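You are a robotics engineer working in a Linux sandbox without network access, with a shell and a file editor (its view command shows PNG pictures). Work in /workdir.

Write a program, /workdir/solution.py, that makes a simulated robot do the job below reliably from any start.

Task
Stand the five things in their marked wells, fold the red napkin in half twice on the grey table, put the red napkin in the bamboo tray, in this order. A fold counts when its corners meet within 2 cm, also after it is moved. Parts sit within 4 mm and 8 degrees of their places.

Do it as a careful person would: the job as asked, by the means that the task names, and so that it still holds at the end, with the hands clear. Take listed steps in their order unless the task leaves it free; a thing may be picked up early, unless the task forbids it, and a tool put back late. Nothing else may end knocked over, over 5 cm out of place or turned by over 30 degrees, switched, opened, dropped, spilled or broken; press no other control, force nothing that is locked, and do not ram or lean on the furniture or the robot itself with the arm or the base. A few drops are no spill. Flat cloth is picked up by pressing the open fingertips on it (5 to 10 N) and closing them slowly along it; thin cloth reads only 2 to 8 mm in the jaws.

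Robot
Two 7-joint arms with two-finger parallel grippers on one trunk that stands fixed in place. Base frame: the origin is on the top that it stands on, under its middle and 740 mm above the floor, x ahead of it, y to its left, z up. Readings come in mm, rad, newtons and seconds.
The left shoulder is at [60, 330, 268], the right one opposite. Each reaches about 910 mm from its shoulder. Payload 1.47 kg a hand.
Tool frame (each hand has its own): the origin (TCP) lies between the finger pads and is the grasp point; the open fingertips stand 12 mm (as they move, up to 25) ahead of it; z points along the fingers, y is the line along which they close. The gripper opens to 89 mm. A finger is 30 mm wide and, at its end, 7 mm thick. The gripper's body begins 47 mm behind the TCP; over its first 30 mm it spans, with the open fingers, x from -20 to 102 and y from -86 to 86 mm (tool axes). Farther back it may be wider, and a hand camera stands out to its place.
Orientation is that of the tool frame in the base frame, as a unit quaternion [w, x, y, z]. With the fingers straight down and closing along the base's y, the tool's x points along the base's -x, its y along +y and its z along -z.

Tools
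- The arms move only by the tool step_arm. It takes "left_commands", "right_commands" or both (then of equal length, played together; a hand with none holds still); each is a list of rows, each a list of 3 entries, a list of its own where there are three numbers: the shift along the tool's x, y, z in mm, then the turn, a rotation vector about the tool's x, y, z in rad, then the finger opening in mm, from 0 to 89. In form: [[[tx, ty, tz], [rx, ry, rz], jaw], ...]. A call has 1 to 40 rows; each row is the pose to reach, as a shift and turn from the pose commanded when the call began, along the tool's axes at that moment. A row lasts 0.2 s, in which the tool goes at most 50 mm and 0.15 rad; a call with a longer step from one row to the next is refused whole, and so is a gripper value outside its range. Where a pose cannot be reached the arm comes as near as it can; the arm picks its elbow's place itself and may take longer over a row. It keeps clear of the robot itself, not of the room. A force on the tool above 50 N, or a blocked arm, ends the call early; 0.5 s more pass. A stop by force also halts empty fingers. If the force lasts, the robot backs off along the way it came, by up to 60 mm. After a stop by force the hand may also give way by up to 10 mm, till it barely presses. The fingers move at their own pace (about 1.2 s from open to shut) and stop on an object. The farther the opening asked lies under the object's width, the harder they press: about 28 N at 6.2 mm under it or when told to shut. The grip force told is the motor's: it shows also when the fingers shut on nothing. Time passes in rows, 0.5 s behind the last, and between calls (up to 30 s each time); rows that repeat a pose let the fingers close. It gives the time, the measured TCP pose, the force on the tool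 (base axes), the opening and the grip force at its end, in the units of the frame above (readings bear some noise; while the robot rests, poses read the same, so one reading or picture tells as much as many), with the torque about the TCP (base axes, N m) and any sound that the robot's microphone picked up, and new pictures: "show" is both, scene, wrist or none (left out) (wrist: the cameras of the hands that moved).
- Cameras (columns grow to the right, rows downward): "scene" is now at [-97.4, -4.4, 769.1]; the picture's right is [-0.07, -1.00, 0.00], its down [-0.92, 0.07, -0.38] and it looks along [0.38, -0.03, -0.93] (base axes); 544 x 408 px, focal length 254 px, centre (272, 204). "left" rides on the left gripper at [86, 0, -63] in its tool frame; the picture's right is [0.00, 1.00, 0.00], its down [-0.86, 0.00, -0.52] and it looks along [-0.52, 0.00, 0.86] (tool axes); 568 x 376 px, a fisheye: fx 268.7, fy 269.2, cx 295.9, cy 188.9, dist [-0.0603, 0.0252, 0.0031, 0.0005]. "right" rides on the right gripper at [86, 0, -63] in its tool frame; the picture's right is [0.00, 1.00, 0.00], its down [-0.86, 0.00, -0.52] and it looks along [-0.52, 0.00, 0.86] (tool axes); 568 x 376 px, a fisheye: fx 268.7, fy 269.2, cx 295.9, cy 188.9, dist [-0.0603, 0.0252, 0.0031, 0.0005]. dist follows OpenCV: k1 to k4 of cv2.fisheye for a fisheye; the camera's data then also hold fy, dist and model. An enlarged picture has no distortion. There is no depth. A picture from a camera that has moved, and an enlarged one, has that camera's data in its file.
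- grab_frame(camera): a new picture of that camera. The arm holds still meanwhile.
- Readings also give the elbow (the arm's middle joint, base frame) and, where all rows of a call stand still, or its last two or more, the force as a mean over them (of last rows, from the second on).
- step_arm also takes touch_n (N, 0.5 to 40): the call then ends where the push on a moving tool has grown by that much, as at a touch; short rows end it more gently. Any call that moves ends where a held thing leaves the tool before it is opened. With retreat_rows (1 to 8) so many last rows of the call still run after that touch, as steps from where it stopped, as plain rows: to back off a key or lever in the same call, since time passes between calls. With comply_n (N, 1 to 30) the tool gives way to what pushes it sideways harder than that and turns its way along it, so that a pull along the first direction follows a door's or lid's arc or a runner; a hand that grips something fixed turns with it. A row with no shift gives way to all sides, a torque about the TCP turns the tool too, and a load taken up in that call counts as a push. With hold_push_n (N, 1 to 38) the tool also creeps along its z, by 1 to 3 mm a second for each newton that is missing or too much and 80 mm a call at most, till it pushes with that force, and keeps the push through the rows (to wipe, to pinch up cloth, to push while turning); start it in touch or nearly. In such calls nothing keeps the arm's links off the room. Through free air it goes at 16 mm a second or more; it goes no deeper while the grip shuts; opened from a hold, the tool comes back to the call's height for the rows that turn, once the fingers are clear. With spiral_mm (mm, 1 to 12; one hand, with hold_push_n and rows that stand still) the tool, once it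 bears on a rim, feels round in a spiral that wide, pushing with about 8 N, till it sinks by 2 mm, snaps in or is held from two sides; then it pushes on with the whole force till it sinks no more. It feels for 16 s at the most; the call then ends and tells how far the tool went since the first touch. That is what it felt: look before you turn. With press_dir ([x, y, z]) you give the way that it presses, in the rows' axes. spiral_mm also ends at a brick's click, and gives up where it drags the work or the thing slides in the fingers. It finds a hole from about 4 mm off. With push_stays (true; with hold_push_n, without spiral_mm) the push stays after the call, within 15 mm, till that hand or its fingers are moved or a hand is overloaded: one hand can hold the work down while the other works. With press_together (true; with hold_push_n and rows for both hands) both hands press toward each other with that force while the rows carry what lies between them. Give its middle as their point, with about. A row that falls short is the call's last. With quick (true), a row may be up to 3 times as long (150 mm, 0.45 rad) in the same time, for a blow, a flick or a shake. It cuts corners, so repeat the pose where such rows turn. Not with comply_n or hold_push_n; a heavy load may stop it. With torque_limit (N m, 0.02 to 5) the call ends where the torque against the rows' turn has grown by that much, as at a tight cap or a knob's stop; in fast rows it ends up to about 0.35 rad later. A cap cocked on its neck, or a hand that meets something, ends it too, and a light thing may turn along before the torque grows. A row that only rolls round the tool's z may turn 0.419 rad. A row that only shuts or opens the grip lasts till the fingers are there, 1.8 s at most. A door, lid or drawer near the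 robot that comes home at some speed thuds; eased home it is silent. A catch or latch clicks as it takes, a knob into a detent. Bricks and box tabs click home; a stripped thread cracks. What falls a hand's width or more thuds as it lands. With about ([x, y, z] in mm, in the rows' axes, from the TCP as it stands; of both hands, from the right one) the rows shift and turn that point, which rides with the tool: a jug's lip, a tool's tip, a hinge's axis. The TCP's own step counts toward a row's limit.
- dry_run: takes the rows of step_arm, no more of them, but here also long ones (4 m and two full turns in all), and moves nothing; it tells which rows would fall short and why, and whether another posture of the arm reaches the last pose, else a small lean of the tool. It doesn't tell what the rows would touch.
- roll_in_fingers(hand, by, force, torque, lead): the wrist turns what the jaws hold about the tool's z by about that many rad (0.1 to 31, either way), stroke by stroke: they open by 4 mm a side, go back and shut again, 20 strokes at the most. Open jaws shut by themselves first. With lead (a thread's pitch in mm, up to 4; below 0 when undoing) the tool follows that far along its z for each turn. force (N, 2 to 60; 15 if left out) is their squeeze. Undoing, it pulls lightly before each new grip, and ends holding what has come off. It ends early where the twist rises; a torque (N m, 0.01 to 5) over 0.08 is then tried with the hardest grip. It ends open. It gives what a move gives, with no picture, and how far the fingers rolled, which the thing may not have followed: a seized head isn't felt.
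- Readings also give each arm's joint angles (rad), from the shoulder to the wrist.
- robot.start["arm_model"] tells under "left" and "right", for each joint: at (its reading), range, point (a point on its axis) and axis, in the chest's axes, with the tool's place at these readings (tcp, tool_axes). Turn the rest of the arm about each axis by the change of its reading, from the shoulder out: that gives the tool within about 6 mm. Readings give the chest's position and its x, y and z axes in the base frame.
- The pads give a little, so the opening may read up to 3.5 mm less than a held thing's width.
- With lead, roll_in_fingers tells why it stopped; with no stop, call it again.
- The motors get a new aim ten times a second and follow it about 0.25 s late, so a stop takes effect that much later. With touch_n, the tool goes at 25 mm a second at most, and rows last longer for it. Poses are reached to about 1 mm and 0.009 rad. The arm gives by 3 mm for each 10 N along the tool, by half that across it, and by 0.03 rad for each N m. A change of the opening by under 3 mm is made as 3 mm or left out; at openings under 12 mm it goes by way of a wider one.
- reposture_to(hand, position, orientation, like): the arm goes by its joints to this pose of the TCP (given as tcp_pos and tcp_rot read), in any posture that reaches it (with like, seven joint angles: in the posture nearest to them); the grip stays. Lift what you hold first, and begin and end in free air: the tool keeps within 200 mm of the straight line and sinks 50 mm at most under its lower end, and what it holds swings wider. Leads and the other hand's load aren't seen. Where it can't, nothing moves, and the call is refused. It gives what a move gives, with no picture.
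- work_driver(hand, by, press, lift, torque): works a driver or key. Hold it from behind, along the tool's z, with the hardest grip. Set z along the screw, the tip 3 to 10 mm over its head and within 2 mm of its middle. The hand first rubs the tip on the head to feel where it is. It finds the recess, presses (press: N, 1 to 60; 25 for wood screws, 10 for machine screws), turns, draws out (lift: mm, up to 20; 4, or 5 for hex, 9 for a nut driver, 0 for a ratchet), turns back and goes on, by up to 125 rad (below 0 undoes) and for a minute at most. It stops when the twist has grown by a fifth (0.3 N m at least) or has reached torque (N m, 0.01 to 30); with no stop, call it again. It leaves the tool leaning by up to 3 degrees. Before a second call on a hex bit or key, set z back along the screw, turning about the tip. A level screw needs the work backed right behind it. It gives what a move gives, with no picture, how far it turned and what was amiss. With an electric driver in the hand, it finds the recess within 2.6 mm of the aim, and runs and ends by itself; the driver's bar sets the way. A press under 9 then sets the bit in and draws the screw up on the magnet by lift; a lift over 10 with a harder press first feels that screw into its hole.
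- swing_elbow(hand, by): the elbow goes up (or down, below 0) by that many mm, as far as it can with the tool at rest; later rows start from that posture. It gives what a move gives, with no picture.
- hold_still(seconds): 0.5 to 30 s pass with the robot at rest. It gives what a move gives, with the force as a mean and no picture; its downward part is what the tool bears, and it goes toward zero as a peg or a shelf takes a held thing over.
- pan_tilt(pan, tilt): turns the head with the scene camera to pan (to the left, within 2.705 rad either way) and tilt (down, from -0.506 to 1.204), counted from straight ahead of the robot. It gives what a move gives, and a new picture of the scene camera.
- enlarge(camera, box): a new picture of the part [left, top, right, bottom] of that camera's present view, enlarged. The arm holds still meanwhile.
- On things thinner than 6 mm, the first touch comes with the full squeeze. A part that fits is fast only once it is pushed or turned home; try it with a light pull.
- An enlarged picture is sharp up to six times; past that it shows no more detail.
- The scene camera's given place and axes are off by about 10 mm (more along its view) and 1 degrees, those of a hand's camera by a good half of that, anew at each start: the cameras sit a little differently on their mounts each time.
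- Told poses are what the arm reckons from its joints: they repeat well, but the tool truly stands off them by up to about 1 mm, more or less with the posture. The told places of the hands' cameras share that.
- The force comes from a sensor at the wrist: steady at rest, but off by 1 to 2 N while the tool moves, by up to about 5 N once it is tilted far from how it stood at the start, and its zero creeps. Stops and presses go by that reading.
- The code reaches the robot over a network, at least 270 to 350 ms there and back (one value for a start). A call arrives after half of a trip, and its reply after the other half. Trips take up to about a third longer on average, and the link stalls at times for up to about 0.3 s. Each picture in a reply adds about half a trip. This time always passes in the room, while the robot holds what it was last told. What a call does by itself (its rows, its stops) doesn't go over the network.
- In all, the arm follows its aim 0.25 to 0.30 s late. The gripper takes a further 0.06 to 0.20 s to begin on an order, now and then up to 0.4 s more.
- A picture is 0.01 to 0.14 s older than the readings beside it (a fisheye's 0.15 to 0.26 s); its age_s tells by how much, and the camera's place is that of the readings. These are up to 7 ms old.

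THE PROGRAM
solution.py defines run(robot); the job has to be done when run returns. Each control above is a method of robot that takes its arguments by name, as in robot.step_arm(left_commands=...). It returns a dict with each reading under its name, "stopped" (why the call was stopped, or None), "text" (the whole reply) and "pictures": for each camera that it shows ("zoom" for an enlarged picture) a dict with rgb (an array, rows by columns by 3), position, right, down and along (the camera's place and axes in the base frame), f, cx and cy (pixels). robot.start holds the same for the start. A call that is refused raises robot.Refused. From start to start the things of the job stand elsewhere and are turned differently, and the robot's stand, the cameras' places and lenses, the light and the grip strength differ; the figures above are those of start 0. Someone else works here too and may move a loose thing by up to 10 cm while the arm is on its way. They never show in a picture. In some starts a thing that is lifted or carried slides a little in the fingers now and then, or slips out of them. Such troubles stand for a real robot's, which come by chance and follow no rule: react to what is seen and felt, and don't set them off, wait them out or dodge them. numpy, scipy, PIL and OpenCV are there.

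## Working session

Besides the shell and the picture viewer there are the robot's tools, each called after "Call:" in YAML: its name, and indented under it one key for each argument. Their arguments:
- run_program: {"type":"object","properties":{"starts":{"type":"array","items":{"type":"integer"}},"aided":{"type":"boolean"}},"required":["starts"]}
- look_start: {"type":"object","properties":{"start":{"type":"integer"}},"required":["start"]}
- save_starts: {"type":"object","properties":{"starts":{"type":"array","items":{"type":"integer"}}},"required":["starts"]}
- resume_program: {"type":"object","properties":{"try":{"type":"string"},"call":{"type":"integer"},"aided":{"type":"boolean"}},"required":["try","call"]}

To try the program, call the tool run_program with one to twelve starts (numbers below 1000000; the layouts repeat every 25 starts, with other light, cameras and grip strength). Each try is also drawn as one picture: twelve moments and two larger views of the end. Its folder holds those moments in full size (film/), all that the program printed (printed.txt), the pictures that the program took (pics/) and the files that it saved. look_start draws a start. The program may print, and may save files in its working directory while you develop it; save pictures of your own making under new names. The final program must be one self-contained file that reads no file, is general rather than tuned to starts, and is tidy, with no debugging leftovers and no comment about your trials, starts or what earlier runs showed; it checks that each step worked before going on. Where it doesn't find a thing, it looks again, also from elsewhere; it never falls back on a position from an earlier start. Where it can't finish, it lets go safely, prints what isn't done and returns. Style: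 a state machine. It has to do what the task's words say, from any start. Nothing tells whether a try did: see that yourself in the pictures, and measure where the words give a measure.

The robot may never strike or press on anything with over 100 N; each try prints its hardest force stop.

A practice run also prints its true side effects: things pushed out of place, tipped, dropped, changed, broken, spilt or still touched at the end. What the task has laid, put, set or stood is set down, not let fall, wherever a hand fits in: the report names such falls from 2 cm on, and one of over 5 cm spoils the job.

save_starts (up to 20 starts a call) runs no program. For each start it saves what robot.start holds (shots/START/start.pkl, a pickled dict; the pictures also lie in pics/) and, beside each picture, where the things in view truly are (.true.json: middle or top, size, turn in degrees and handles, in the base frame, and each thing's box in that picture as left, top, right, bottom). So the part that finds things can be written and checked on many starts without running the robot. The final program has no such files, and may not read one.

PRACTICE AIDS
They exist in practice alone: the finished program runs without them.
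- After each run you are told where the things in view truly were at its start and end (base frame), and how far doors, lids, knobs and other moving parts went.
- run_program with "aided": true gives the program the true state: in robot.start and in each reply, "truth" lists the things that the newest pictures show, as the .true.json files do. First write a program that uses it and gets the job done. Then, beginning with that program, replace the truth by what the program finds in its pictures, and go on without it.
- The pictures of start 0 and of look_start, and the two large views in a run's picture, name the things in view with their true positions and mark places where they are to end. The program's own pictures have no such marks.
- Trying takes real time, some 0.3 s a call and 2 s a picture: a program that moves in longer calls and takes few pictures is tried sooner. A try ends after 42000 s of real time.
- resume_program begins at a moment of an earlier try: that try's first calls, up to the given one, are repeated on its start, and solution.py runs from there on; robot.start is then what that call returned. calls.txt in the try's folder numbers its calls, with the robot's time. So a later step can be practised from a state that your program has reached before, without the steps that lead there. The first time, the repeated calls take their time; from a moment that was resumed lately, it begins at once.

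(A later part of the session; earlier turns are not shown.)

```bash
cd /workdir && for s in 77 82; do echo "=== $s"; grep -v "^   top\|^   feel\|STATE pick\|STATE carry\|STATE place\|STATE check_seat\|STATE survey_things\|STATE survey_napkin\|^  File\|^    " runs/065_start$s/log.txt | cut -c1-160 | sed 's/front 50.*//' | head -125; done
```

```text
=== 77
STATE locate_tray 0.0 call 0
STATE measure_wells 10.1 call 4
STATE feel_table_edge 281.6 call 150
   TRUE [[309, -138, 1], [192, -49, 37], [224, 13, 1], [421, -91, 1]] 0.32 top 52.0 max 236.0
   square [[187, -48], [251, -174], [454, -97], [344, 81]] sides [202. 142. 217. 209.] stray 29.1 area 0.32 
STATE spread 311.7 call 166
   pinch y {'left': ([256.0, 13.0], -1.2, 'corner', 2, 32), 'right': ([405.0, -41.0], 6.7, 'corner', 3, 52)}
   pinched [2.0, 2.0]
   TRUE [[500, -172, 1], [188, -230, 1], [178, 97, 1], [412, 54, 8]] 0.8 top 36.0 max 420.0
   square [[175, 99], [189, -232], [487, -223], [443, 92]] sides [268. 332. 299. 318.] stray 23.9 area 0.83 
STATE spread 382.3 call 191
   pinch edge {'left': ([189.0, 63.0], -0.0, 'corner', 2, 36), 'right': ([200.0, -196.0], 3.1, 'corner', 1, 37)}
   pinched [2.4, 2.4]
   TRUE [[494, -241, 1], [162, -233, 1], [165, 102, 1], [492, 92, 1]] 1.0 top 5.0 max 475.0
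   square [[161, -234], [499, -240], [498, 92], [165, 100]] sides [335. 338. 333. 333.] stray 6.3 area 1.01 
STATE fold_once 441.1 call 216
   pinch half {'left': ([329.0, 79.0], -1.6, 'corner', 3, 164), 'right': ([326.0, -220.0], -1.6, 'corner', 1, 164)}
   pinched [2.0, 2.0]
   TRUE [[485, 37, 1], [479, 34, 1], [141, 26, 1], [152, 30, 1]] 0.51 top 18.0 max 344.0
   square [[138, 35], [147, -128], [482, -126], [483, 41]] sides [345. 163. 336. 167.] stray 10.7 area 0.51 
   TRUE [[485, 37, 1], [479, 34, 1], [141, 26, 1], [152, 30, 1]] 0.51 top 18.0 max 344.0
   square [[137, 35], [146, -128], [482, -127], [483, 41]] sides [346. 163. 336. 168.] stray 10.7 area 0.51 
STATE spread 535.0 call 251
   pinch edge {'left': ([451.0, 24.0], -1.6, 'corner', 1, 30), 'right': ([174.0, 22.0], 1.9, 'corner', 3, 24)}
   pinched [2.0, 2.8]
   TRUE [[163, 113, 1], [437, -74, 1], [165, -218, 1], [165, -219, 2]] 0.57 top 27.0 max 332.0
   square [[155, 134], [161, -279], [425, -114], [397, -17]] sides [286. 413. 311. 101.] stray 52.9 area 0.57 
STATE spread 602.6 call 279
   pinch y {'left': ([207.0, 86.0], -2.0, 'corner', 0, 51), 'right': ([402.0, -60.0], 7.0, 'corner', 1, 38)}
   pinched [2.4, 2.0]
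   TRUE [[184, 106, 1], [474, 93, 1], [475, -213, 8], [147, -208, 1]] 0.91 top 17.0 max 444.0
   square [[148, 107], [142, -213], [472, -217], [468, 91]] sides [320. 320. 331. 308.] stray 16.0 area 0.92 
STATE spread 661.3 call 304
   pinch edge {'left': ([179.0, -193.0], 4.7, 'corner', 3, 36), 'right': ([437.0, -200.0], 1.5, 'corner', 2, 40)}
   pinched [2.0, 2.4]
   TRUE [[468, 119, 1], [496, -209, 1], [163, -231, 4], [151, 93, 1]] 0.96 top 12.0 max 464.0
   square [[146, 94], [162, -237], [497, -210], [465, 122]] sides [321. 331. 336. 333.] stray 5.3 area 0.99 
STATE spread 725.3 call 330
   pinch edge {'left': ([197.0, -222.0], 1.4, 'corner', 2, 35), 'right': ([461.0, -199.0], -4.6, 'corner', 1, 37)}
   pinched [2.0, 2.4]
   TRUE [[493, -242, 1], [159, -230, 1], [165, 97, 5], [493, 89, 1]] 0.98 top 7.0 max 472.0
   square [[163, -239], [498, -242], [498, 89], [166, 94]] sides [334. 334. 331. 332.] stray 6.4 area 1.0 
STATE fold_once 792.1 call 356
   pinch half {'left': ([328.0, 74.0], 4.7, 'corner', 2, 164), 'right': ([326.0, -226.0], 4.7, 'corner', 1, 167)}
   pinched [2.0, 2.0]
   TRUE [[483, 36, 1], [472, 36, 1], [143, 26, 1], [148, 32, 1]] 0.5 top 17.0 max 340.0
   square [[141, 37], [147, -129], [484, -125], [478, 40]] sides [337. 166. 337. 164.] stray 9.8 area 0.5 
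STATE slide_out 865.0 call 382
   TRUE [[522, 33, -21], [517, 35, -14], [194, 33, 1], [200, 39, 1]] 0.49 top 17.0 max 329.0
   square [[194, -122], [511, -128], [521, 39], [194, 43]] sides [164. 316. 167. 327.] stray 8.8 area 0.48 
STATE fold_again 905.8 call 396
   edges [526.65  38.59] [520.  38.]
   edges [193.68  42.63] [193.    40.34]
   SNAP before [[520, 31, 32], [512, 33, 24], [194, 33, 1], [200, 39, 1]] max 327.0 [84.4, 84.0]
   scooped [2.0, 2.4]
   SNAP scooped [[520, 28, 38], [515, 30, 27], [196, 36, 1], [203, 42, 1]] max 326.0 [2.0, 2.4]
   edges [201.    40.34] [197.  48.]
   SNAP down [[220, 36, 45], [223, 39, 34], [191, 35, 1], [197, 41, 1]] max 53.0 [2.0, 2.4]
   SNAP laid [[187, 42, 6], [203, 44, 5], [190, 36, 1], [195, 42, 1]] max 16.0 [28.4, 27.6]
   TRUE [[187, 42, 6], [203, 44, 5], [190, 36, 1], [195, 42, 1]] 0.27 top 26.0 max 16.0
   square [[189, 44], [193, -122], [361, -117], [356, 51]] sides [167. 166. 169. 169.] stray 5.5 area 0.25 
STATE turn_round 964.0 call 423
   TRUE [[355, -121, 6], [339, -122, 5], [354, -115, 1], [348, -120, 1]] 0.26 top 25.0 max 17.0
   square [[181, -115], [352, -123], [359, 43], [194, 55]] sides [171. 171. 167. 166.] stray 7.0 area 0.26 
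STATE slide_out 994.3 call 436
   TRUE [[526, -124, -22], [521, -125, -3], [510, -116, -31], [512, -121, -23]] 0.23 top 16.0 max 31.0
   square [[367, 44], [368, -125], [519, -125], [519, 43]] sides [152. 170. 151. 167.] stray 6.8 area 0.23 
STATE stow 1040.5 call 450
   SNAP before [[517, -122, 42], [501, -124, 40], [508, -115, 16], [516, -119, 29]] max 28.0 [84.4, 83.6]
   scooped [13.6, 3.6]
   SNAP scooped [[526, -121, 41], [518, -124, 32], [509, -112, 17], [523, -117, 35]] max 31.0 [13.6, 3.6]
   SNAP down [[526, -121, 41], [518, -124, 32], [509, -112, 17], [523, -117, 35]] max 31.0 [13.6, 3.6]
   SNAP laid [[520, -124, -48], [516, -125, -31], [501, -116, -46], [503, -119, -46]] max 23.0 [27.6, 28.4]
   TRUE [[520, -124, -48], [516, -125, -31], [501, -116, -46], [503, -119, -46]] 0.21 top 15.0 max 23.0
   square [[384, 42], [387, -128], [511, -125], [509, 43]] sides [125. 169. 124. 168.] stray 5.5 area 0.19 
STATE slide_out 1095.3 call 476
   TRUE [[523, -122, -28], [520, -123, -9], [505, -115, -29], [510, -118, -29]] 0.24 top 15.0 max 26.0
   square [[369, -124], [516, -124], [515, 45], [369, 43]] sides [167. 147. 169. 145.] stray 7.3 area 0.22 
STATE stow 1134.5 call 490
   SNAP before [[518, -122, 33], [504, -122, 40], [505, -115, 10], [509, -119, 19]] max 31.0 [83.6, 84.0]
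   scooped [10.8, 11.2]
   SNAP scooped [[520, -118, 39], [514, -121, 32], [509, -114, 7], [510, -114, 10]] max 34.0 [10.8, 11.2]
   SNAP down [[520, -118, 39], [514, -121, 32], [509, -114, 7], [510, -114, 10]] max 34.0 [10.8, 11.2]
   SNAP laid [[519, -121, -46], [518, -123, -31], [505, -116, -45], [505, -122, -47]] max 21.0 [28.0, 28.4]
   TRUE [[519, -121, -46], [518, -123, -31], [505, -116, -45], [505, -122, -47]] 0.2 top 15.0 max 21.0
   square [[384, 41], [387, -126], [511, -125], [506, 44]] sides [122. 168. 124. 169.] stray 4.4 area 0.19 
STATE slide_out 1189.1 call 516
   TRUE [[525, -122, -29], [522, -124, -15], [510, -118, -31], [513, -124, -32]] 0.23 top 14.0 max 21.0
   square [[375, -123], [515, -126], [512, 44], [379, 44]] sides [167. 141. 170. 133.] stray 6.5 area 0.21 
STATE stow 1228.6 call 530
   SNAP before [[507, -122, 15], [516, -120, 29], [508, -116, -44], [509, -122, -45]] max 74.0 [83.6, 84.0]
   scooped [0.0, 4.0]
   SNAP scooped [[508, -122, 12], [515, -117, 24], [508, -115, -45], [508, -121, -46]] max 70.0 [0.0, 4.0]
   SNAP down [[508, -122, 12], [515, -117, 24], [507, -115, -45], [507, -121, -46]] max 71.0 [0.0, 4.0]
   SNAP laid [[522, -120, -48], [530, -121, -28], [504, -116, -47], [505, -121, -50]] max 33.0 [27.6, 28.0]
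   TRUE [[522, -120, -48], [530, -121, -28], [504, -116, -47], [505, -121, -50]] 0.21 top 18.0 max 33.0
   square [[385, 36], [393, -129], [519, -122], [505, 46]] sides [120. 165. 127. 169.] stray 7.3 area 0.19 
STATE slide_out 1282.1 call 556
   TRUE [[516, -122, -45], [524, -122, -24], [503, -116, -45], [503, -121, -47]] 0.21 top 16.0 max 31.0
   square [[385, 42], [384, -124], [517, -121], [505, 46]] sides [120. 166. 132. 167.] stray 8.5 area 0.19 
STATE slide_out 1324.2 call 570
   TRUE [[516, -124, -46], [524, -125, -24], [503, -119, -45], [503, -123, -46]] 0.2 top 15.0 max 30.0
   square [[385, 39], [384, -127], [516, -123], [506, 44]] sides [120. 166. 132. 167.] stray 8.3 area 0.19 
STATE slide_out 1364.2 call 584
   TRUE [[520, -125, -32], [527, -126, -5], [508, -121, -31], [510, -125, -33]] 0.22 top 14.0 max 33.0
   square [[378, 39], [376, -126], [525, -125], [506, 44]] sides [128. 166. 149. 170.] stray 7.7 area 0.21 
STATE stow 1403.5 call 598
   SNAP before [[509, -125, 17], [519, -125, 30], [511, -124, -33], [514, -128, -33]] max 64.0 [83.6, 84.0]
   scooped [11.2, 2.4]
   SNAP scooped [[510, -125, 16], [524, -121, 38], [515, -123, -34], [518, -127, -36]] max 74.0 [11.2, 2.4]
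   SNAP down [[510, -125, 16], [524, -121, 38], [514, -123, -34], [517, -127, -36]] max 75.0 [11.2, 2.4]
   SNAP laid [[513, -125, -47], [523, -128, -26], [501, -122, -45], [501, -126, -46]] max 30.0 [28.0, 28.0]
Trouble: the napkin's layers are not in the fingers
STATE recover 1443.9 call 619
STATE locate_tray 1448.5 call 622
STATE feel_table_edge 1463.3 call 627
   TRUE [[513, -125, -47], [523, -128, -26], [501, -122, -45], [501, -126, -46]] 0.2 top 15.0 max 30.0
   square [[384, -124], [515, -127], [510, 42], [392, 42]] sides [166. 131. 169. 118.] stray 8.3 area 0.19 
STATE slide_out 1467.2 call 630
   TRUE [[519, -128, -32], [527, -131, -7], [508, -125, -32], [509, -130, -33]] 0.23 top 14.0 max 32.0
   square [[375, -129], [523, -131], [508, 40], [379, 36]] sides [165. 148. 171. 129.] stray 7.2 area 0.21 
STATE stow 1507.1 call 644
   SNAP before [[509, -128, 18], [520, -129, 33], [511, -127, -35], [511, -133, -14]] max 69.0 [84.4, 84.0]
   scooped [4.0, 3.2]
   SNAP scooped [[511, -128, 17], [524, -126, 38], [515, -129, -26], [514, -130, -3]] max 65.0 [4.0, 3.2]
=== 82
STATE locate_tray 0.0 call 0
STATE measure_wells 10.7 call 4
STATE feel_table_edge 287.2 call 154
   TRUE [[255, -85, 1], [198, 1, 20], [290, 53, 1], [357, -120, 1]] 0.31 top 48.0 max 201.0
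   square [[184, -87], [394, -181], [429, 22], [202, 32]] sides [121. 230. 205. 227.] stray 35.0 area 0.32 
STATE spread 316.4 call 169
   pinch y {'left': ([318.0, 28.0], -1.8, 'corner', 2, 38), 'right': ([374.0, -135.0], 5.3, 'corner', 3, 22)}
   pinched [2.3, 1.7]
Trouble: a hand does not hold the napkin
STATE recover 347.3 call 180
STATE lay_down 347.3 call 180
STATE locate_tray 366.9 call 187
STATE feel_table_edge 380.3 call 192
   TRUE [[286, -234, 1], [311, -115, 1], [300, 48, 1], [318, -84, 1]] 0.27 top 41.0 max 282.0
   square [[206, -234], [328, -294], [375, 1], [325, 64]] sides [320. 136. 299.  80.] stray 47.2 area 0.26 
STATE spread 394.3 call 201
   pinch y {'left': ([346.0, -26.0], -3.3, 'corner', 3, 64), 'right': ([311.0, -227.0], 5.5, 'corner', 0, 26)}
   pinched [5.0, 2.0]
   TRUE [[469, 60, 1], [228, -104, 1], [99, 64, 7], [282, -53, 1]] 0.42 top 33.0 max 370.0
   square [[106, 66], [297, -105], [528, 51], [77, 125]] sides [ 66. 256. 279. 457.] stray 48.1 area 0.42 
STATE spread 471.7 call 230
   pinch y {'left': ([465.0, 33.0], -3.5, 'corner', 0, 27), 'right': ([253.0, -81.0], 5.1, 'corner', 1, 34)}
   pinched [2.6, 2.3]
   TRUE [[160, 75, 1], [469, 95, 1], [427, -229, 1], [209, -100, 1]] 0.73 top 29.0 max 405.0
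   square [[186, -169], [428, -239], [472, 94], [151, 84]] sides [256. 252. 336. 322.] stray 17.9 area 0.75 
STATE spread 539.8 call 257
   pinch y {'left': ([454.0, 59.0], -3.1, 'corner', 1, 39), 'right': ([418.0, -196.0], 6.2, 'corner', 2, 34)}
   pinched [2.3, 2.3]
   TRUE [[135, -223, 5], [145, 98, 1], [477, 90, 1], [403, -185, 1]] 0.93 top 14.0 max 464.0
   square [[129, -229], [446, -238], [476, 88], [139, 93]] sides [322. 317. 328. 338.] stray 30.8 area 0.96 
STATE spread 602.4 call 282
   pinch edge {'left': ([442.0, 76.0], -1.6, 'corner', 2, 38), 'right': ([177.0, 81.0], -1.5, 'corner', 1, 36)}
   pinched [2.3, 2.3]
   TRUE [[489, -237, 1], [158, -234, 2], [159, 95, 1], [489, 88, 1]] 0.98 top 12.0 max 468.0
   square [[159, 90], [162, -244], [495, -243], [489, 88]] sides [330. 334. 333. 330.] stray 8.0 area 1.0 
STATE fold_once 671.3 call 308
   pinch half {'left': ([321.0, 73.0], -1.6, 'corner', 2, 164), 'right': ([324.0, -228.0], -1.6, 'corner', 0, 165)}
   pinched [2.3, 2.0]
   TRUE [[477, 36, 2], [477, 36, 1], [142, 31, 1], [150, 36, 4]] 0.51 top 17.0 max 335.0
   square [[140, 34], [146, -132], [484, -125], [478, 39]] sides [338. 166. 337. 164.] stray 7.1 area 0.51 
STATE slide_out 776.6 call 342
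   TRUE [[520, 37, -7], [517, 38, -10], [187, 25, 1], [194, 29, 4]] 0.5 top 16.0 max 333.0
   square [[185, 27], [195, -138], [514, -125], [519, 41]] sides [334. 166. 319. 166.] stray 6.9 area 0.49 
STATE slide_out 817.8 call 356
   TRUE [[522, 38, -10], [519, 39, -13], [189, 26, 1], [197, 30, 4]] 0.49 top 16.0 max 333.0
   square [[188, 28], [199, -137], [506, -123], [521, 42]] sides [333. 166. 308. 166.] stray 6.8 area 0.48 
STATE fold_again 857.5 call 370
   edges [520.47  41.86] [520.  40.]
   edges [187.77  27.87] [188.21  27.  ]
   SNAP before [[512, 36, 27], [513, 36, 24], [189, 26, 1], [197, 30, 4]] max 325.0 [83.5, 84.2]
   scooped [2.0, 11.2]
   SNAP scooped [[515, 35, 28], [515, 35, 27], [195, 30, 1], [202, 34, 4]] max 321.0 [2.0, 11.2]
   SNAP down [[515, 35, 28], [515, 35, 27], [195, 30, 1], [202, 34, 4]] max 321.0 [2.0, 11.2]
   SNAP laid [[516, 38, -24], [515, 38, -28], [195, 31, 1], [203, 35, 4]] max 322.0 [27.7, 28.1]
   TRUE [[516, 38, -24], [515, 38, -28], [195, 31, 1], [203, 35, 4]] 0.47 top 16.0 max 322.0
   square [[195, 33], [202, -133], [504, -123], [507, 43]] sides [312. 166. 302. 166.] stray 6.5 area 0.46 
STATE fold_again 908.7 call 393
   edges [527.55  43.19] [507.   41.4]
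   edges [194.7   33.06] [195.  32.]
   SNAP before [[511, 40, 24], [517, 32, 27], [195, 31, 1], [203, 35, 4]] max 323.0 [84.5, 83.5]
   scooped [2.0, 2.0]
   SNAP scooped [[515, 38, 28], [516, 32, 29], [195, 31, 1], [203, 35, 4]] max 322.0 [2.0, 2.0]
   edges [203.  32.] [195.32  34.36]
   SNAP down [[219, 30, 35], [219, 23, 38], [193, 32, 1], [197, 33, 5]] max 46.0 [2.0, 2.0]
   SNAP laid [[193, 32, 2], [194, 29, 4], [193, 32, 1], [197, 33, 1]] max 6.0 [27.7, 27.7]
   TRUE [[193, 32, 2], [194, 29, 4], [193, 32, 1], [197, 33, 1]] 0.25 top 14.0 max 6.0
   square [[187, 30], [187, -138], [355, -135], [356, 34]] sides [169. 167. 168. 169.] stray 5.9 area 0.26 
STATE turn_round 967.9 call 420
   TRUE [[341, -142, 3], [339, -139, 4], [342, -141, 1], [338, -142, 2]] 0.27 top 13.0 max 5.0
   square [[174, -133], [343, -145], [359, 21], [188, 35]] sides [169. 170. 167. 172.] stray 4.7 area 0.26 
STATE slide_out 998.6 call 432
   TRUE [[526, -124, -13], [526, -123, -10], [524, -124, -21], [524, -125, -13]] 0.24 top 14.0 max 11.0
   square [[366, 37], [366, -129], [526, -126], [516, 42]] sides [150. 167. 160. 168.] stray 7.6 area 0.23 
STATE stow 1047.6 call 448
   SNAP before [[514, -123, 30], [514, -122, 34], [517, -122, 27], [515, -122, 31]] max 8.0 [83.5, 83.5]
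   scooped [11.2, 4.0]
   SNAP scooped [[519, -123, 31], [520, -122, 33], [519, -122, 28], [520, -122, 30]] max 5.0 [11.2, 4.0]
   SNAP down [[519, -123, 31], [520, -122, 33], [519, -122, 28], [520, -122, 30]] max 5.0 [11.2, 4.0]
   SNAP laid [[519, -126, -27], [524, -127, -21], [513, -126, -33], [518, -125, -30]] max 16.0 [28.1, 27.7]
   TRUE [[519, -126, -27], [524, -127, -21], [513, -126, -33], [518, -125, -30]] 0.22 top 12.0 max 16.0
   square [[373, -119], [516, -127], [509, 41], [387, 47]] sides [167. 143. 168. 122.] stray 5.4 area 0.2 
STATE slide_out 1103.0 call 474
   TRUE [[517, -128, -25], [526, -129, -16], [512, -128, -32], [516, -128, -29]] 0.24 top 10.0 max 21.0
   square [[369, -130], [521, -130], [509, 37], [374, 36]] sides [167. 152. 168. 135.] stray 5.2 area 0.22 
STATE stow 1143.0 call 488
   SNAP before [[512, -126, 38], [509, -125, 44], [513, -127, 26], [514, -126, 31]] max 19.0 [83.5, 84.2]
   scooped [11.6, 13.5]
   SNAP scooped [[524, -124, 34], [519, -123, 40], [520, -126, 20], [522, -124, 23]] max 20.0 [11.6, 13.5]
   SNAP down [[524, -124, 34], [519, -123, 40], [520, -126, 20], [522, -124, 24]] max 20.0 [11.6, 13.5]
   SNAP laid [[517, -129, -45], [518, -130, -40], [505, -130, -51], [507, -130, -49]] max 17.0 [28.1, 27.7]
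   TRUE [[517, -129, -45], [518, -130, -40], [505, -130, -51], [507, -130, -49]] 0.2 top 10.0 max 17.0
   square [[384, 28], [389, -140], [514, -132], [502, 35]] sides [118. 168. 125. 167.] stray 4.4 area 0.18 
STATE slide_out 1198.0 call 514
   TRUE [[522, -128, -29], [523, -129, -25], [512, -130, -36], [515, -130, -34]] 0.23 top 10.0 max 16.0
   square [[378, 34], [375, -133], [512, -131], [509, 36]] sides [131. 167. 137. 168.] stray 4.4 area 0.2 
STATE stow 1238.2 call 528
   SNAP before [[505, -128, 11], [514, -130, 25], [516, -131, -36], [518, -131, -35]] max 61.0 [84.5, 84.5]
   scooped [3.3, 3.3]
   SNAP scooped [[507, -128, 12], [515, -128, 26], [537, -124, -25], [540, -122, -22]] max 56.0 [3.3, 3.3]
   SNAP down [[375, 169, 21], [379, 170, 36], [322, 134, 36], [323, 136, 37]] max 67.0 [3.3, 3.3]
   SNAP laid [[388, 171, 6], [411, 176, 6], [321, 134, 36], [322, 136, 37]] max 104.0 [28.4, 28.4]
STATE check_tray 1283.7 call 550
   TRUE [[388, 171, 6], [411, 176, 6], [321, 134, 36], [322, 136, 37]] 0.28 top 43.0 max 104.0
   square [[240, 332], [224, 129], [408, 178], [384, 335]] sides [144. 203. 191. 159.] stray 28.1 area 0.26 
   TRUE [[388, 171, 6], [411, 176, 6], [321, 134, 36], [322, 136, 37]] 0.28 top 43.0 max 104.0
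   square [[231, 337], [210, 143], [407, 179], [377, 341]] sides [147. 195. 200. 164.] stray 24.5 area 0.27 
   TRUE [[388, 171, 6], [411, 176, 6], [321, 134, 36], [322, 136, 37]] 0.28 top 43.0 max 104.0
   square [[229, 340], [209, 145], [407, 181], [377, 344]] sides [148. 196. 201. 166.] stray 24.1 area 0.28 
STATE spread 1317.5 call 567
   pinch y {'right': ([387.0, 209.0], 6.3, 'corner', 0, 38)}
   pinched [2.3]
   TRUE [[332, -136, 1], [328, 121, 1], [398, -125, 1], [200, -254, 1]] 0.52 top 34.0 max 396.0
   square [[205, -71], [145, -301], [439, -163], [312, 154]] sides [249. 238. 325. 341.] stray 36.8 area 0.54 
STATE spread 1381.2 call 591
   pinch y {'left': ([324.0, 82.0], -2.8, 'corner', 1, 39), 'right': ([400.0, -104.0], 6.7, 'corner', 2, 21)}
   pinched [2.3, 2.3]
   TRUE [[248, -204, 6], [268, 76, 1], [473, 77, 1], [465, -182, 3]] 0.84 top 29.0 max 360.0
   square [[197, -208], [516, -241], [513, 89], [230, 97]] sides [307. 321. 330. 283.] stray 38.5 area 0.86 
STATE spread 1443.4 call 616
   pinch edge {'left': ([254.0, 64.0], 3.1, 'corner', 1, 19), 'right': ([225.0, -153.0], 3.3, 'corner', 0, 56)}
   pinched [2.3, 4.0]
   TRUE [[194, -147, 1], [174, 43, 1], [459, 101, 1], [480, -188, 1]] 0.81 top 29.0 max 383.0
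   square [[142, 71], [154, -184], [482, -213], [461, 102]] sides [321. 256. 329. 315.] stray 16.9 area 0.84 
STATE spread 1500.9 call 641
   pinch edge {'left': ([192.0, -168.0], 4.7, 'corner', 0, 21), 'right': ([449.0, -190.0], 1.5, 'corner', 3, 31)}
```

```bash
cd /workdir && cat dev/zj.py dev/vw.py dev/lib.py; grep -n "scooped" runs/065*/log.txt | grep -v SNAP | sed 's/runs.065_start//;s/.log.txt//' | awk '{printf "%s ", $0} END {print ""}' | sed 's/  */ /g'
```

```text
# zj.py RUN_startS:n ... : crops of the jaw pictures, turned so that the table is level
exec(open('dev/lib.py').read())
ims=[]
for a in sys.argv[1:]:
    run,*f=a.split(':')
    for d in views_of(run):
        if 'hand' in d or not any(x==d['tag'] or x==str(d['n']) for x in f): continue
        p=d['picture']; pos=np.array(p['position']); side=1 if np.array(p['along'])[1]<0 else -1
        y=pos[1]-side*(86-16)
        xs=np.arange(440,560,0.3); zs=np.arange(60,-30,-0.3); X,Z=np.meshgrid(xs,zs)
        Q=np.stack([X,X*0+y,Z],-1)-pos; c=Q@np.array([p['right'],p['down'],p['along']]).T
        uv=(c[...,:2]/c[...,2:]*p['f']+[p['cx'],p['cy']]).astype('f4')
        im=cv2.remap(p['rgb'],uv,None,1); im=np.ascontiguousarray((255*(im/255.)**0.6).astype('u1'))
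        px=lambda x,z:(int((x-440)/0.3),int((60-z)/0.3))
        cv2.line(im,px(440,0),px(500.6,0),(0,255,0),1); cv2.line(im,px(500.6,0),px(500.6,-20),(0,255,0),1)
        cv2.putText(im,f"{run[-2:]} {d['n']} {'l' if side>0 else 'r'} {d['tag']}",(3,12),0,0.45,(255,255,0),1); ims.append(im)
save(tile(ims,4))
"""vw.py RUN[:tagfilter] ... : tiles saved views"""
import sys
exec(open('dev/lib.py').read())
ims=[]; cols=4; W=320
for a in sys.argv[1:]:
    if a.startswith("w="): W=int(a[2:])
for a in sys.argv[1:]:
    if a.startswith('cols='): cols=int(a[5:]); continue
    if a.startswith('w='): W=int(a[2:]); continue
    run,*f=a.split(':')
    for d in views_of(run):
        if f and not any(x==d['tag'] or x==str(d['n']) for x in f): continue
        im=np.ascontiguousarray(d['picture']['rgb']).astype('u1'); im=cv2.resize(im,(W,int(im.shape[0]*W/im.shape[1])),interpolation=cv2.INTER_AREA)
        im=(255*(im/255.)**0.7).astype('u1')
        cv2.putText(im,f"{run.replace('_start',' s')} {d['n']} {d['tag']}",(3,12),0,0.4,(255,255,0),1); ims.append(im)
save(tile(ims,cols))
import pickle,json,time,glob,sys
for f in sorted(glob.glob('src/*.py')): exec(open(f).read())
np.set_printoptions(precision=2, suppress=True, linewidth=170)
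def load(p): return pickle.load(open(p,'rb'))
def things(s):
    th={}
    for c in ['scene','left','right']:
        for t in json.load(open(f'shots/{s%25}/pics/000_{c}.true.json'))['things']: th.setdefault(t['name'],t)
    return th
def view(d,fix=None): return View(d['picture'],d['fix'] if fix is None else fix,d['hand'])
def save(im,name='a'): cv2.imwrite(f'pics/{name}.png',np.clip(im,0,255).astype('u1')[:,:,::-1])
def tile(ims,cols):
    H=max(i.shape[0] for i in ims);W=max(i.shape[1] for i in ims)
    ims=[np.pad(i,((0,H-i.shape[0]),(0,W-i.shape[1]),(0,0))) for i in ims]
    while len(ims)%cols: ims.append(ims[0]*0)
    return np.vstack([np.hstack(ims[i:i+cols]) for i in range(0,len(ims),cols)])
S0=load('shots/0/start.pkl'); ARMS={h:Arm(S0['arm_model'][h],np.array(S0['chest position'])) for h in HANDS}

def views_of(run):
    V=[d for f in sorted(glob.glob(f'runs/{run}/views*.pkl')) for d in load(f)]
    for d in V:
        if d['picture']['rgb'].ndim<3: d['picture']['rgb']=cv2.imdecode(d['picture']['rgb'],1)
    return V
71:128: scooped [2.0, 13.2] 72:82: scooped [1.9, 2.4] 72:104: scooped [3.2, 3.5] 73:89: scooped [2.7, 2.7] 73:107: scooped [4.1, 3.1] 74:135: scooped [2.4, 1.9] 74:153: scooped [3.6, 3.6] 76:89: scooped [2.8, 2.0] 76:107: scooped [3.2, 4.0] 77:119: scooped [2.0, 2.4] 77:137: scooped [13.6, 3.6] 77:150: scooped [10.8, 11.2] 77:163: scooped [0.0, 4.0] 77:184: scooped [11.2, 2.4] 77:201: scooped [4.0, 3.2] 78:150: scooped [2.5, 1.9] 78:168: scooped [8.7, 3.7] 78:181: scooped [13.6, 4.0] 78:194: scooped [13.3, 4.0] 79:128: scooped [3.2, 1.9] 79:146: scooped [3.2, 3.2] 80:128: scooped [1.9, 2.5] 80:146: scooped [4.0, 3.1] 81:95: scooped [1.9, 1.9] 81:117: scooped [3.8, 3.8] 82:114: scooped [2.0, 11.2] 82:125: scooped [2.0, 2.0] 82:143: scooped [11.2, 4.0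] 82:156: scooped [11.6, 13.5] 82:169: scooped [3.3, 3.3] 
```

```bash
cd /workdir && grep -h -A1 "SNAP before" runs/06[024]*/log.txt | grep "scooped" | awk '{printf "%s%s ", $2,$3} END {print ""}'; python3 dev/zj.py 065_start71:before:scooped 065_start82:before:scooped
```

```text
[10.3,2.0] [2.4,13.2] [3.3,3.5] [7.3,13.2] [2.0,2.3] [5.0,4.3] [2.7,2.4] [10.9,3.2] [4.1,2.7] [2.7,2.3] [4.6,3.0] [2.3,2.0] [12.1,3.2] [12.1,3.2] [12.1,4.3] [12.1,3.2] [1.9,1.9] [1.9,1.9] [2.0,2.0] [2.5,2.5] [1.9,2.6] [2.3,2.3] [2.0,2.0] [2.8,2.0] [2.8,4.0] [3.2,2.3] [2.4,2.0] [3.1,4.1] [2.4,2.0] [3.1,2.0] [3.7,12.9] [2.4,2.4] [2.4,4.4] [2.0,4.1] [2.7,2.4] [3.1,3.7] [3.2,2.0] [4.0,4.0] [1.9,1.9] [3.2,3.8] [2.4,2.4] [3.2,4.3] [3.2,2.0] [3.2,3.6] [1.9,1.9] [3.1,3.6] 
```

View /workdir/pics/a.png

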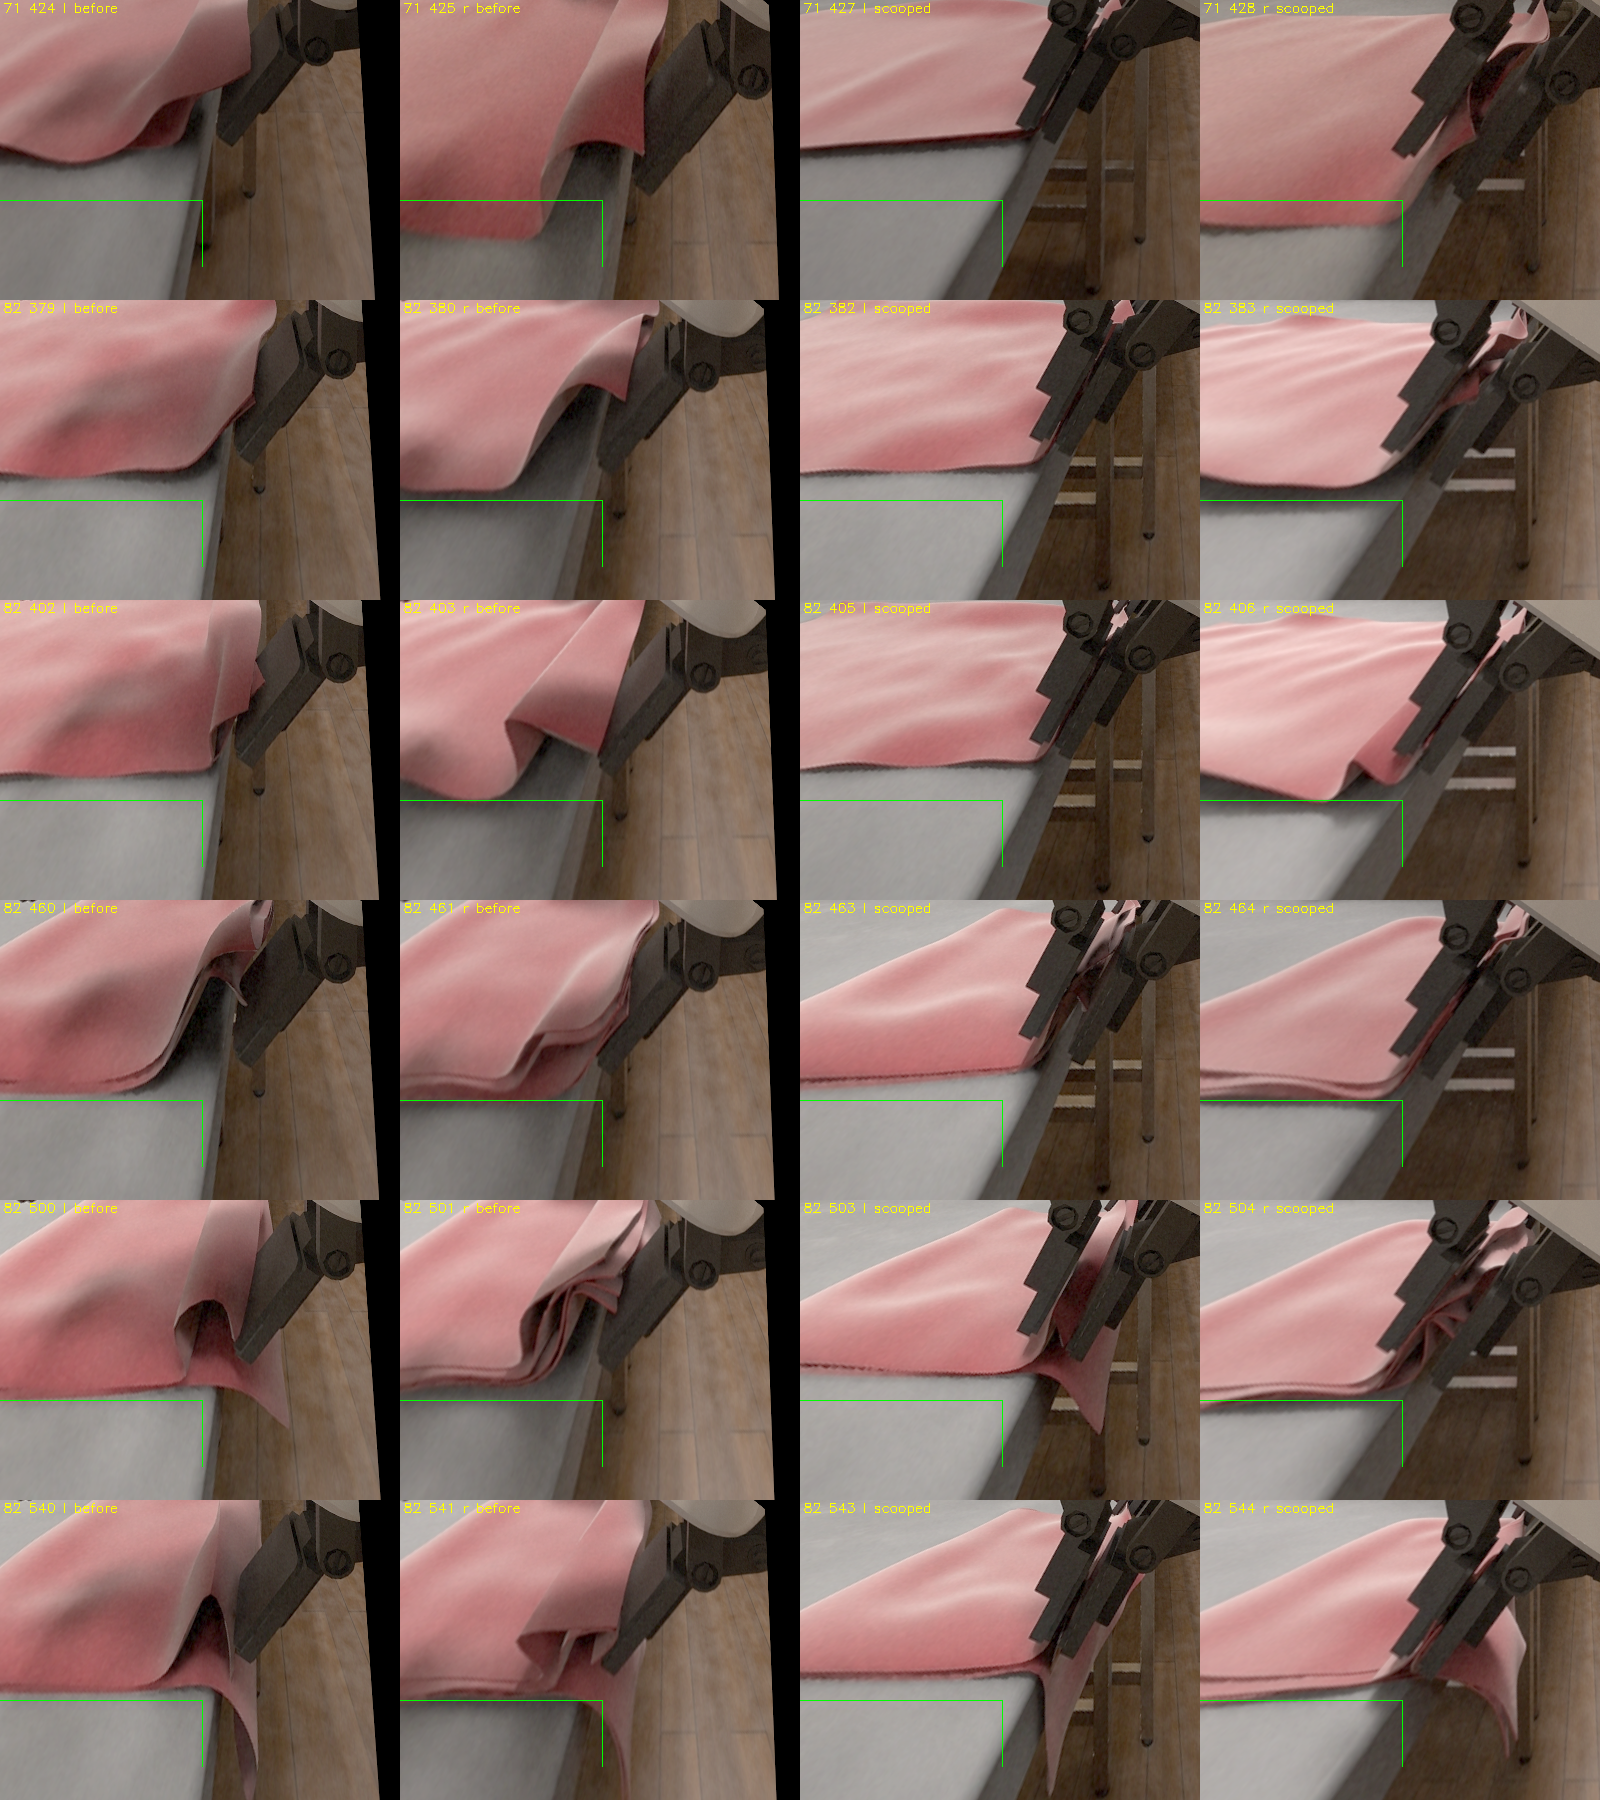

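```bash
cd /workdir && cat > dev/t72.py <<'EOF'
import glob,re,sys,numpy as np
for f in sorted(glob.glob('runs/0[56]*/log.txt')):
    L=open(f).read().split('\n'); st=''; sq=None; true=None
    for i,l in enumerate(L):
        if l.startswith('STATE'): st=l.split()[1]
        if l.startswith('   square'): sq=eval(l.split('square')[1].split('sides')[0])
        if l.startswith('   TRUE'): true=eval(l[8:l.index(']]')+2])
        m=re.match(r'   scooped \[(.*)\]',l)
        if m:
            g=[float(x) for x in m.group(1).split(',')]
            nxt=[x for x in L[i+1:i+12] if x.startswith(('   TRUE','Trouble'))][:1]
            back=np.sort(np.array(sq)[:,0])[:2]; jut=back+(333 if st=='fold_again' else 167)-500.6
            if len(sys.argv)>1 or max(g)>5.2: print(f[5:17].replace('_start',' ').strip('/l'),st,g,'jut',jut.round(),'zmin',min(c[2] for c in true),'->',nxt[0][:120] if nxt else '')
EOF
python3 dev/t72.py
```

```text
055 0 stow [7.2, 2.8] jut [20. 26.] zmin 1 ->    TRUE [[266, 320, 10], [283, 332, 6], [274, 331, 11], [267, 319, 7]] 0.27 top 20.0 max 21.0
058 13 stow [12.4, 2.8] jut [23. 24.] zmin 1 ->    TRUE [[257, 322, 6], [254, 306, 6], [272, 247, 6], [252, 246, 6]] 0.26 top 44.0 max 76.0
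058 19 fold_again [10.3, 1.9] jut [16. 19.] zmin -10 ->    TRUE [[192, 67, 1], [196, 71, 5], [194, 72, 10], [215, 73, 6]] 0.26 top 32.0 max 24.0
058 9 fold_again [2.4, 11.9] jut [15. 16.] zmin -7 ->    TRUE [[196, 72, 5], [199, 75, 1], [199, 77, 2], [193, 74, 1]] 0.26 top 19.0 max 7.0
058 9 stow [3.8, 14.3] jut [25. 26.] zmin 1 ->    TRUE [[263, 323, 13], [264, 322, 6], [261, 324, 6], [269, 303, 8]] 0.26 top 23.0 max 23.0
060 36 fold_again [10.3, 2.0] jut [22. 23.] zmin -15 ->    TRUE [[520, 37, -31], [512, 37, -32], [203, 51, 1], [209, 52, 5]] 0.47 top 14.0 max 319.0
060 36 fold_again [2.4, 13.2] jut [18. 19.] zmin -11 ->    TRUE [[194, 35, 1], [197, 38, 2], [514, 28, -22], [512, 37, -14]] 0.49 top 15.0 max 321.0
060 36 stow [7.3, 13.2] jut [26. 28.] zmin 1 ->    TRUE [[364, 24, 1], [376, 33, 2], [368, 28, 21], [410, 12, 21]] 0.25 top 24.0 max 52.0
060 41 stow [10.9, 3.2] jut [27. 28.] zmin 1 ->    TRUE [[370, 78, 5], [364, 77, 1], [366, 78, 1], [362, 76, 3]] 0.26 top 8.0 max 8.0
060 45 stow [12.1, 3.2] jut [27. 27.] zmin 1 ->    TRUE [[371, 77, 5], [360, 70, 1], [365, 68, 2], [360, 73, 1]] 0.27 top 9.0 max 14.0
060 45 stow [12.1, 3.2] jut [24. 29.] zmin 1 ->    TRUE [[370, 74, 5], [359, 67, 1], [364, 65, 2], [358, 70, 1]] 0.26 top 9.0 max 14.0
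060 45 stow [12.1, 4.3] jut [23. 33.] zmin 1 ->    TRUE [[370, 74, 5], [359, 66, 1], [364, 64, 2], [358, 69, 1]] 0.26 top 9.0 max 14.0
060 45 stow [12.1, 3.2] jut [23. 34.] zmin 1 ->    TRUE [[252, 320, 7], [253, 316, 6], [257, 254, 6], [249, 251, 6]] 0.26 top 38.0 max 69.0
064 63 stow [3.7, 12.9] jut [25. 31.] zmin -15 ->    TRUE [[529, -71, -14], [517, -71, -12], [519, -70, -8], [525, -66, -26]] 0.26 top 19.0 max 19.0
065 71 fold_again [2.0, 13.2] jut [26. 27.] zmin -22 ->    TRUE [[203, 39, 1], [521, 30, -28], [517, 28, -27], [222, 21, 1]] 0.49 top 15.0 max 319.0
065 77 stow [13.6, 3.6] jut [33. 34.] zmin -31 ->    TRUE [[520, -124, -48], [516, -125, -31], [501, -116, -46], [503, -119, -46]] 0.21 top 15.0 max 23.0
065 77 stow [10.8, 11.2] jut [35. 35.] zmin -29 ->    TRUE [[519, -121, -46], [518, -123, -31], [505, -116, -45], [505, -122, -47]] 0.2 top 15.0 max 21.0
065 77 stow [11.2, 2.4] jut [42. 44.] zmin -33 -> Trouble: the napkin's layers are not in the fingers
065 78 stow [8.7, 3.7] jut [33. 34.] zmin -20 ->    TRUE [[529, -123, -26], [519, -125, -26], [527, -123, -15], [529, -118, -17]] 0.24 top 10.0 max 15.0
065 78 stow [13.6, 4.0] jut [36. 37.] zmin -28 ->    TRUE [[527, -118, -23], [512, -122, -32], [527, -120, -16], [528, -117, -17]] 0.24 top 10.0 max 22.0
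065 78 stow [13.3, 4.0] jut [39. 40.] zmin -33 -> Trouble: the napkin does not show
065 82 fold_again [2.0, 11.2] jut [20. 31.] zmin -13 ->    TRUE [[516, 38, -24], [515, 38, -28], [195, 31, 1], [203, 35, 4]] 0.47 top 16.0 max 322.0
065 82 stow [11.2, 4.0] jut [32. 32.] zmin -21 ->    TRUE [[519, -126, -27], [524, -127, -21], [513, -126, -33], [518, -125, -30]] 0.22 top 12.0 max 16.0
065 82 stow [11.6, 13.5] jut [35. 40.] zmin -32 ->    TRUE [[517, -129, -45], [518, -130, -40], [505, -130, -51], [507, -130, -49]] 0.2 top 10.0 max 17.0
```

```bash
cd /workdir && python3 dev/t72.py all | grep "^06" | sed 's/->.*//' | awk '{print}' | sort -k3,3 -s | column -c 200
```

```text
bash: column: command not found
```

```bash
cd /workdir && python3 dev/t72.py all | grep "^06\|^058" | sed 's/->.*//' | sort -k3,3 -s | paste - - | expand -t 70
```

```text
058 0 fold_again [2.0, 2.0] jut [18. 21.] zmin -10                    058 13 fold_again [2.4, 2.4] jut [16. 17.] zmin -5 
058 19 fold_again [10.3, 1.9] jut [16. 19.] zmin -10                  058 9 fold_again [2.4, 11.9] jut [15. 16.] zmin -7 
060 36 fold_again [10.3, 2.0] jut [22. 23.] zmin -15                  060 36 fold_again [2.4, 13.2] jut [18. 19.] zmin -11 
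060 36 fold_again [3.3, 3.5] jut [26. 27.] zmin -22                   060 37 fold_again [2.0, 2.3] jut [16. 17.] zmin -8 
060 41 fold_again [2.7, 2.4] jut [15. 16.] zmin -9                    060 42 fold_again [2.7, 2.3] jut [15. 18.] zmin -10 
060 45 fold_again [2.3, 2.0] jut [13. 21.] zmin -10                   062 47 fold_again [1.9, 1.9] jut [20. 21.] zmin -14 
062 48 fold_again [1.9, 1.9] jut [24. 26.] zmin -22                   062 51 fold_again [2.0, 2.0] jut [17. 17.] zmin -14 
062 52 fold_again [2.5, 2.5] jut [21. 25.] zmin -13                   062 54 fold_again [1.9, 2.6] jut [ 8. 21.] zmin 1 
062 55 fold_again [2.3, 2.3] jut [21. 21.] zmin -13                   062 56 fold_again [2.0, 2.0] jut [26. 27.] zmin -21 
062 58 fold_again [2.8, 2.0] jut [19. 22.] zmin -9                    064 60 fold_again [3.2, 2.3] jut [15. 22.] zmin -12 
064 62 fold_again [2.4, 2.0] jut [23. 23.] zmin -25                   064 63 fold_again [2.4, 2.0] jut [23. 25.] zmin -29 
064 64 fold_again [3.2, 2.0] jut [22. 22.] zmin -11                   064 67 fold_again [1.9, 1.9] jut [25. 26.] zmin -22 
064 68 fold_again [2.4, 2.4] jut [20. 23.] zmin -13                   064 69 fold_again [3.2, 2.0] jut [25. 29.] zmin -32 
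064 70 fold_again [1.9, 1.9] jut [20. 21.] zmin -17                   065 71 fold_again [2.0, 13.2] jut [26. 27.] zmin -22 
065 72 fold_again [1.9, 2.4] jut [25. 25.] zmin -16                   065 73 fold_again [2.7, 2.7] jut [24. 27.] zmin -12 
065 74 fold_again [2.4, 1.9] jut [22. 25.] zmin -26                   065 76 fold_again [2.8, 2.0] jut [24. 26.] zmin -30 
065 77 fold_again [2.0, 2.4] jut [26. 26.] zmin -21                   065 78 fold_again [2.5, 1.9] jut [24. 26.] zmin -21 
065 79 fold_again [3.2, 1.9] jut [23. 23.] zmin -15                   065 80 fold_again [1.9, 2.5] jut [25. 26.] zmin -18 
065 81 fold_again [1.9, 1.9] jut [25. 26.] zmin -19                   065 82 fold_again [2.0, 11.2] jut [20. 31.] zmin -13 
065 82 fold_again [2.0, 2.0] jut [27. 34.] zmin -28                   058 0 stow [4.4, 3.6] jut [22. 23.] zmin 1 
058 13 stow [12.4, 2.8] jut [23. 24.] zmin 1                          058 9 stow [3.8, 14.3] jut [25. 26.] zmin 1 
060 36 stow [7.3, 13.2] jut [26. 28.] zmin 1                          060 37 stow [5.0, 4.3] jut [27. 27.] zmin 1 
060 41 stow [10.9, 3.2] jut [27. 28.] zmin 1                          060 41 stow [4.1, 2.7] jut [27. 30.] zmin 1 
060 42 stow [4.6, 3.0] jut [27. 28.] zmin 1                           060 45 stow [12.1, 3.2] jut [27. 27.] zmin 1 
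060 45 stow [12.1, 3.2] jut [24. 29.] zmin 1                          060 45 stow [12.1, 4.3] jut [23. 33.] zmin 1 
060 45 stow [12.1, 3.2] jut [23. 34.] zmin 1                          062 58 stow [2.8, 4.0] jut [25. 25.] zmin -9 
064 62 stow [3.1, 4.1] jut [18. 24.] zmin -9                          064 63 stow [3.1, 2.0] jut [18. 25.] zmin -8 
064 63 stow [3.7, 12.9] jut [25. 31.] zmin -15                        064 63 stow [2.4, 2.4] jut [25. 27.] zmin -16 
064 63 stow [2.4, 4.4] jut [25. 28.] zmin -17                         064 63 stow [2.0, 4.1] jut [23. 34.] zmin -22 
064 63 stow [2.7, 2.4] jut [26. 27.] zmin -16                         064 63 stow [3.1, 3.7] jut [28. 28.] zmin -20 
064 64 stow [4.0, 4.0] jut [23. 24.] zmin -7                          064 67 stow [3.2, 3.8] jut [19. 23.] zmin -8 
064 68 stow [3.2, 4.3] jut [22. 27.] zmin -10                         064 69 stow [3.2, 3.6] jut [27. 29.] zmin -18 
064 70 stow [3.1, 3.6] jut [21. 23.] zmin -9                          065 72 stow [3.2, 3.5] jut [30. 30.] zmin -14 
065 73 stow [4.1, 3.1] jut [25. 29.] zmin -13                         065 74 stow [3.6, 3.6] jut [31. 32.] zmin -18 
065 76 stow [3.2, 4.0] jut [31. 31.] zmin -17                         065 77 stow [13.6, 3.6] jut [33. 34.] zmin -31 
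065 77 stow [10.8, 11.2] jut [35. 35.] zmin -29                       065 77 stow [0.0, 4.0] jut [41. 45.] zmin -32 
065 77 stow [11.2, 2.4] jut [42. 44.] zmin -33                        065 77 stow [4.0, 3.2] jut [41. 45.] zmin -33 
065 78 stow [8.7, 3.7] jut [33. 34.] zmin -20                         065 78 stow [13.6, 4.0] jut [36. 37.] zmin -28 
065 78 stow [13.3, 4.0] jut [39. 40.] zmin -33                        065 79 stow [3.2, 3.2] jut [26. 27.] zmin -17 
065 80 stow [4.0, 3.1] jut [25. 26.] zmin -12                         065 81 stow [3.8, 3.8] jut [32. 34.] zmin -28 
065 82 stow [11.2, 4.0] jut [32. 32.] zmin -21                        065 82 stow [11.6, 13.5] jut [35. 40.] zmin -32 
065 82 stow [3.3, 3.3] jut [41. 44.] zmin -36                         
```

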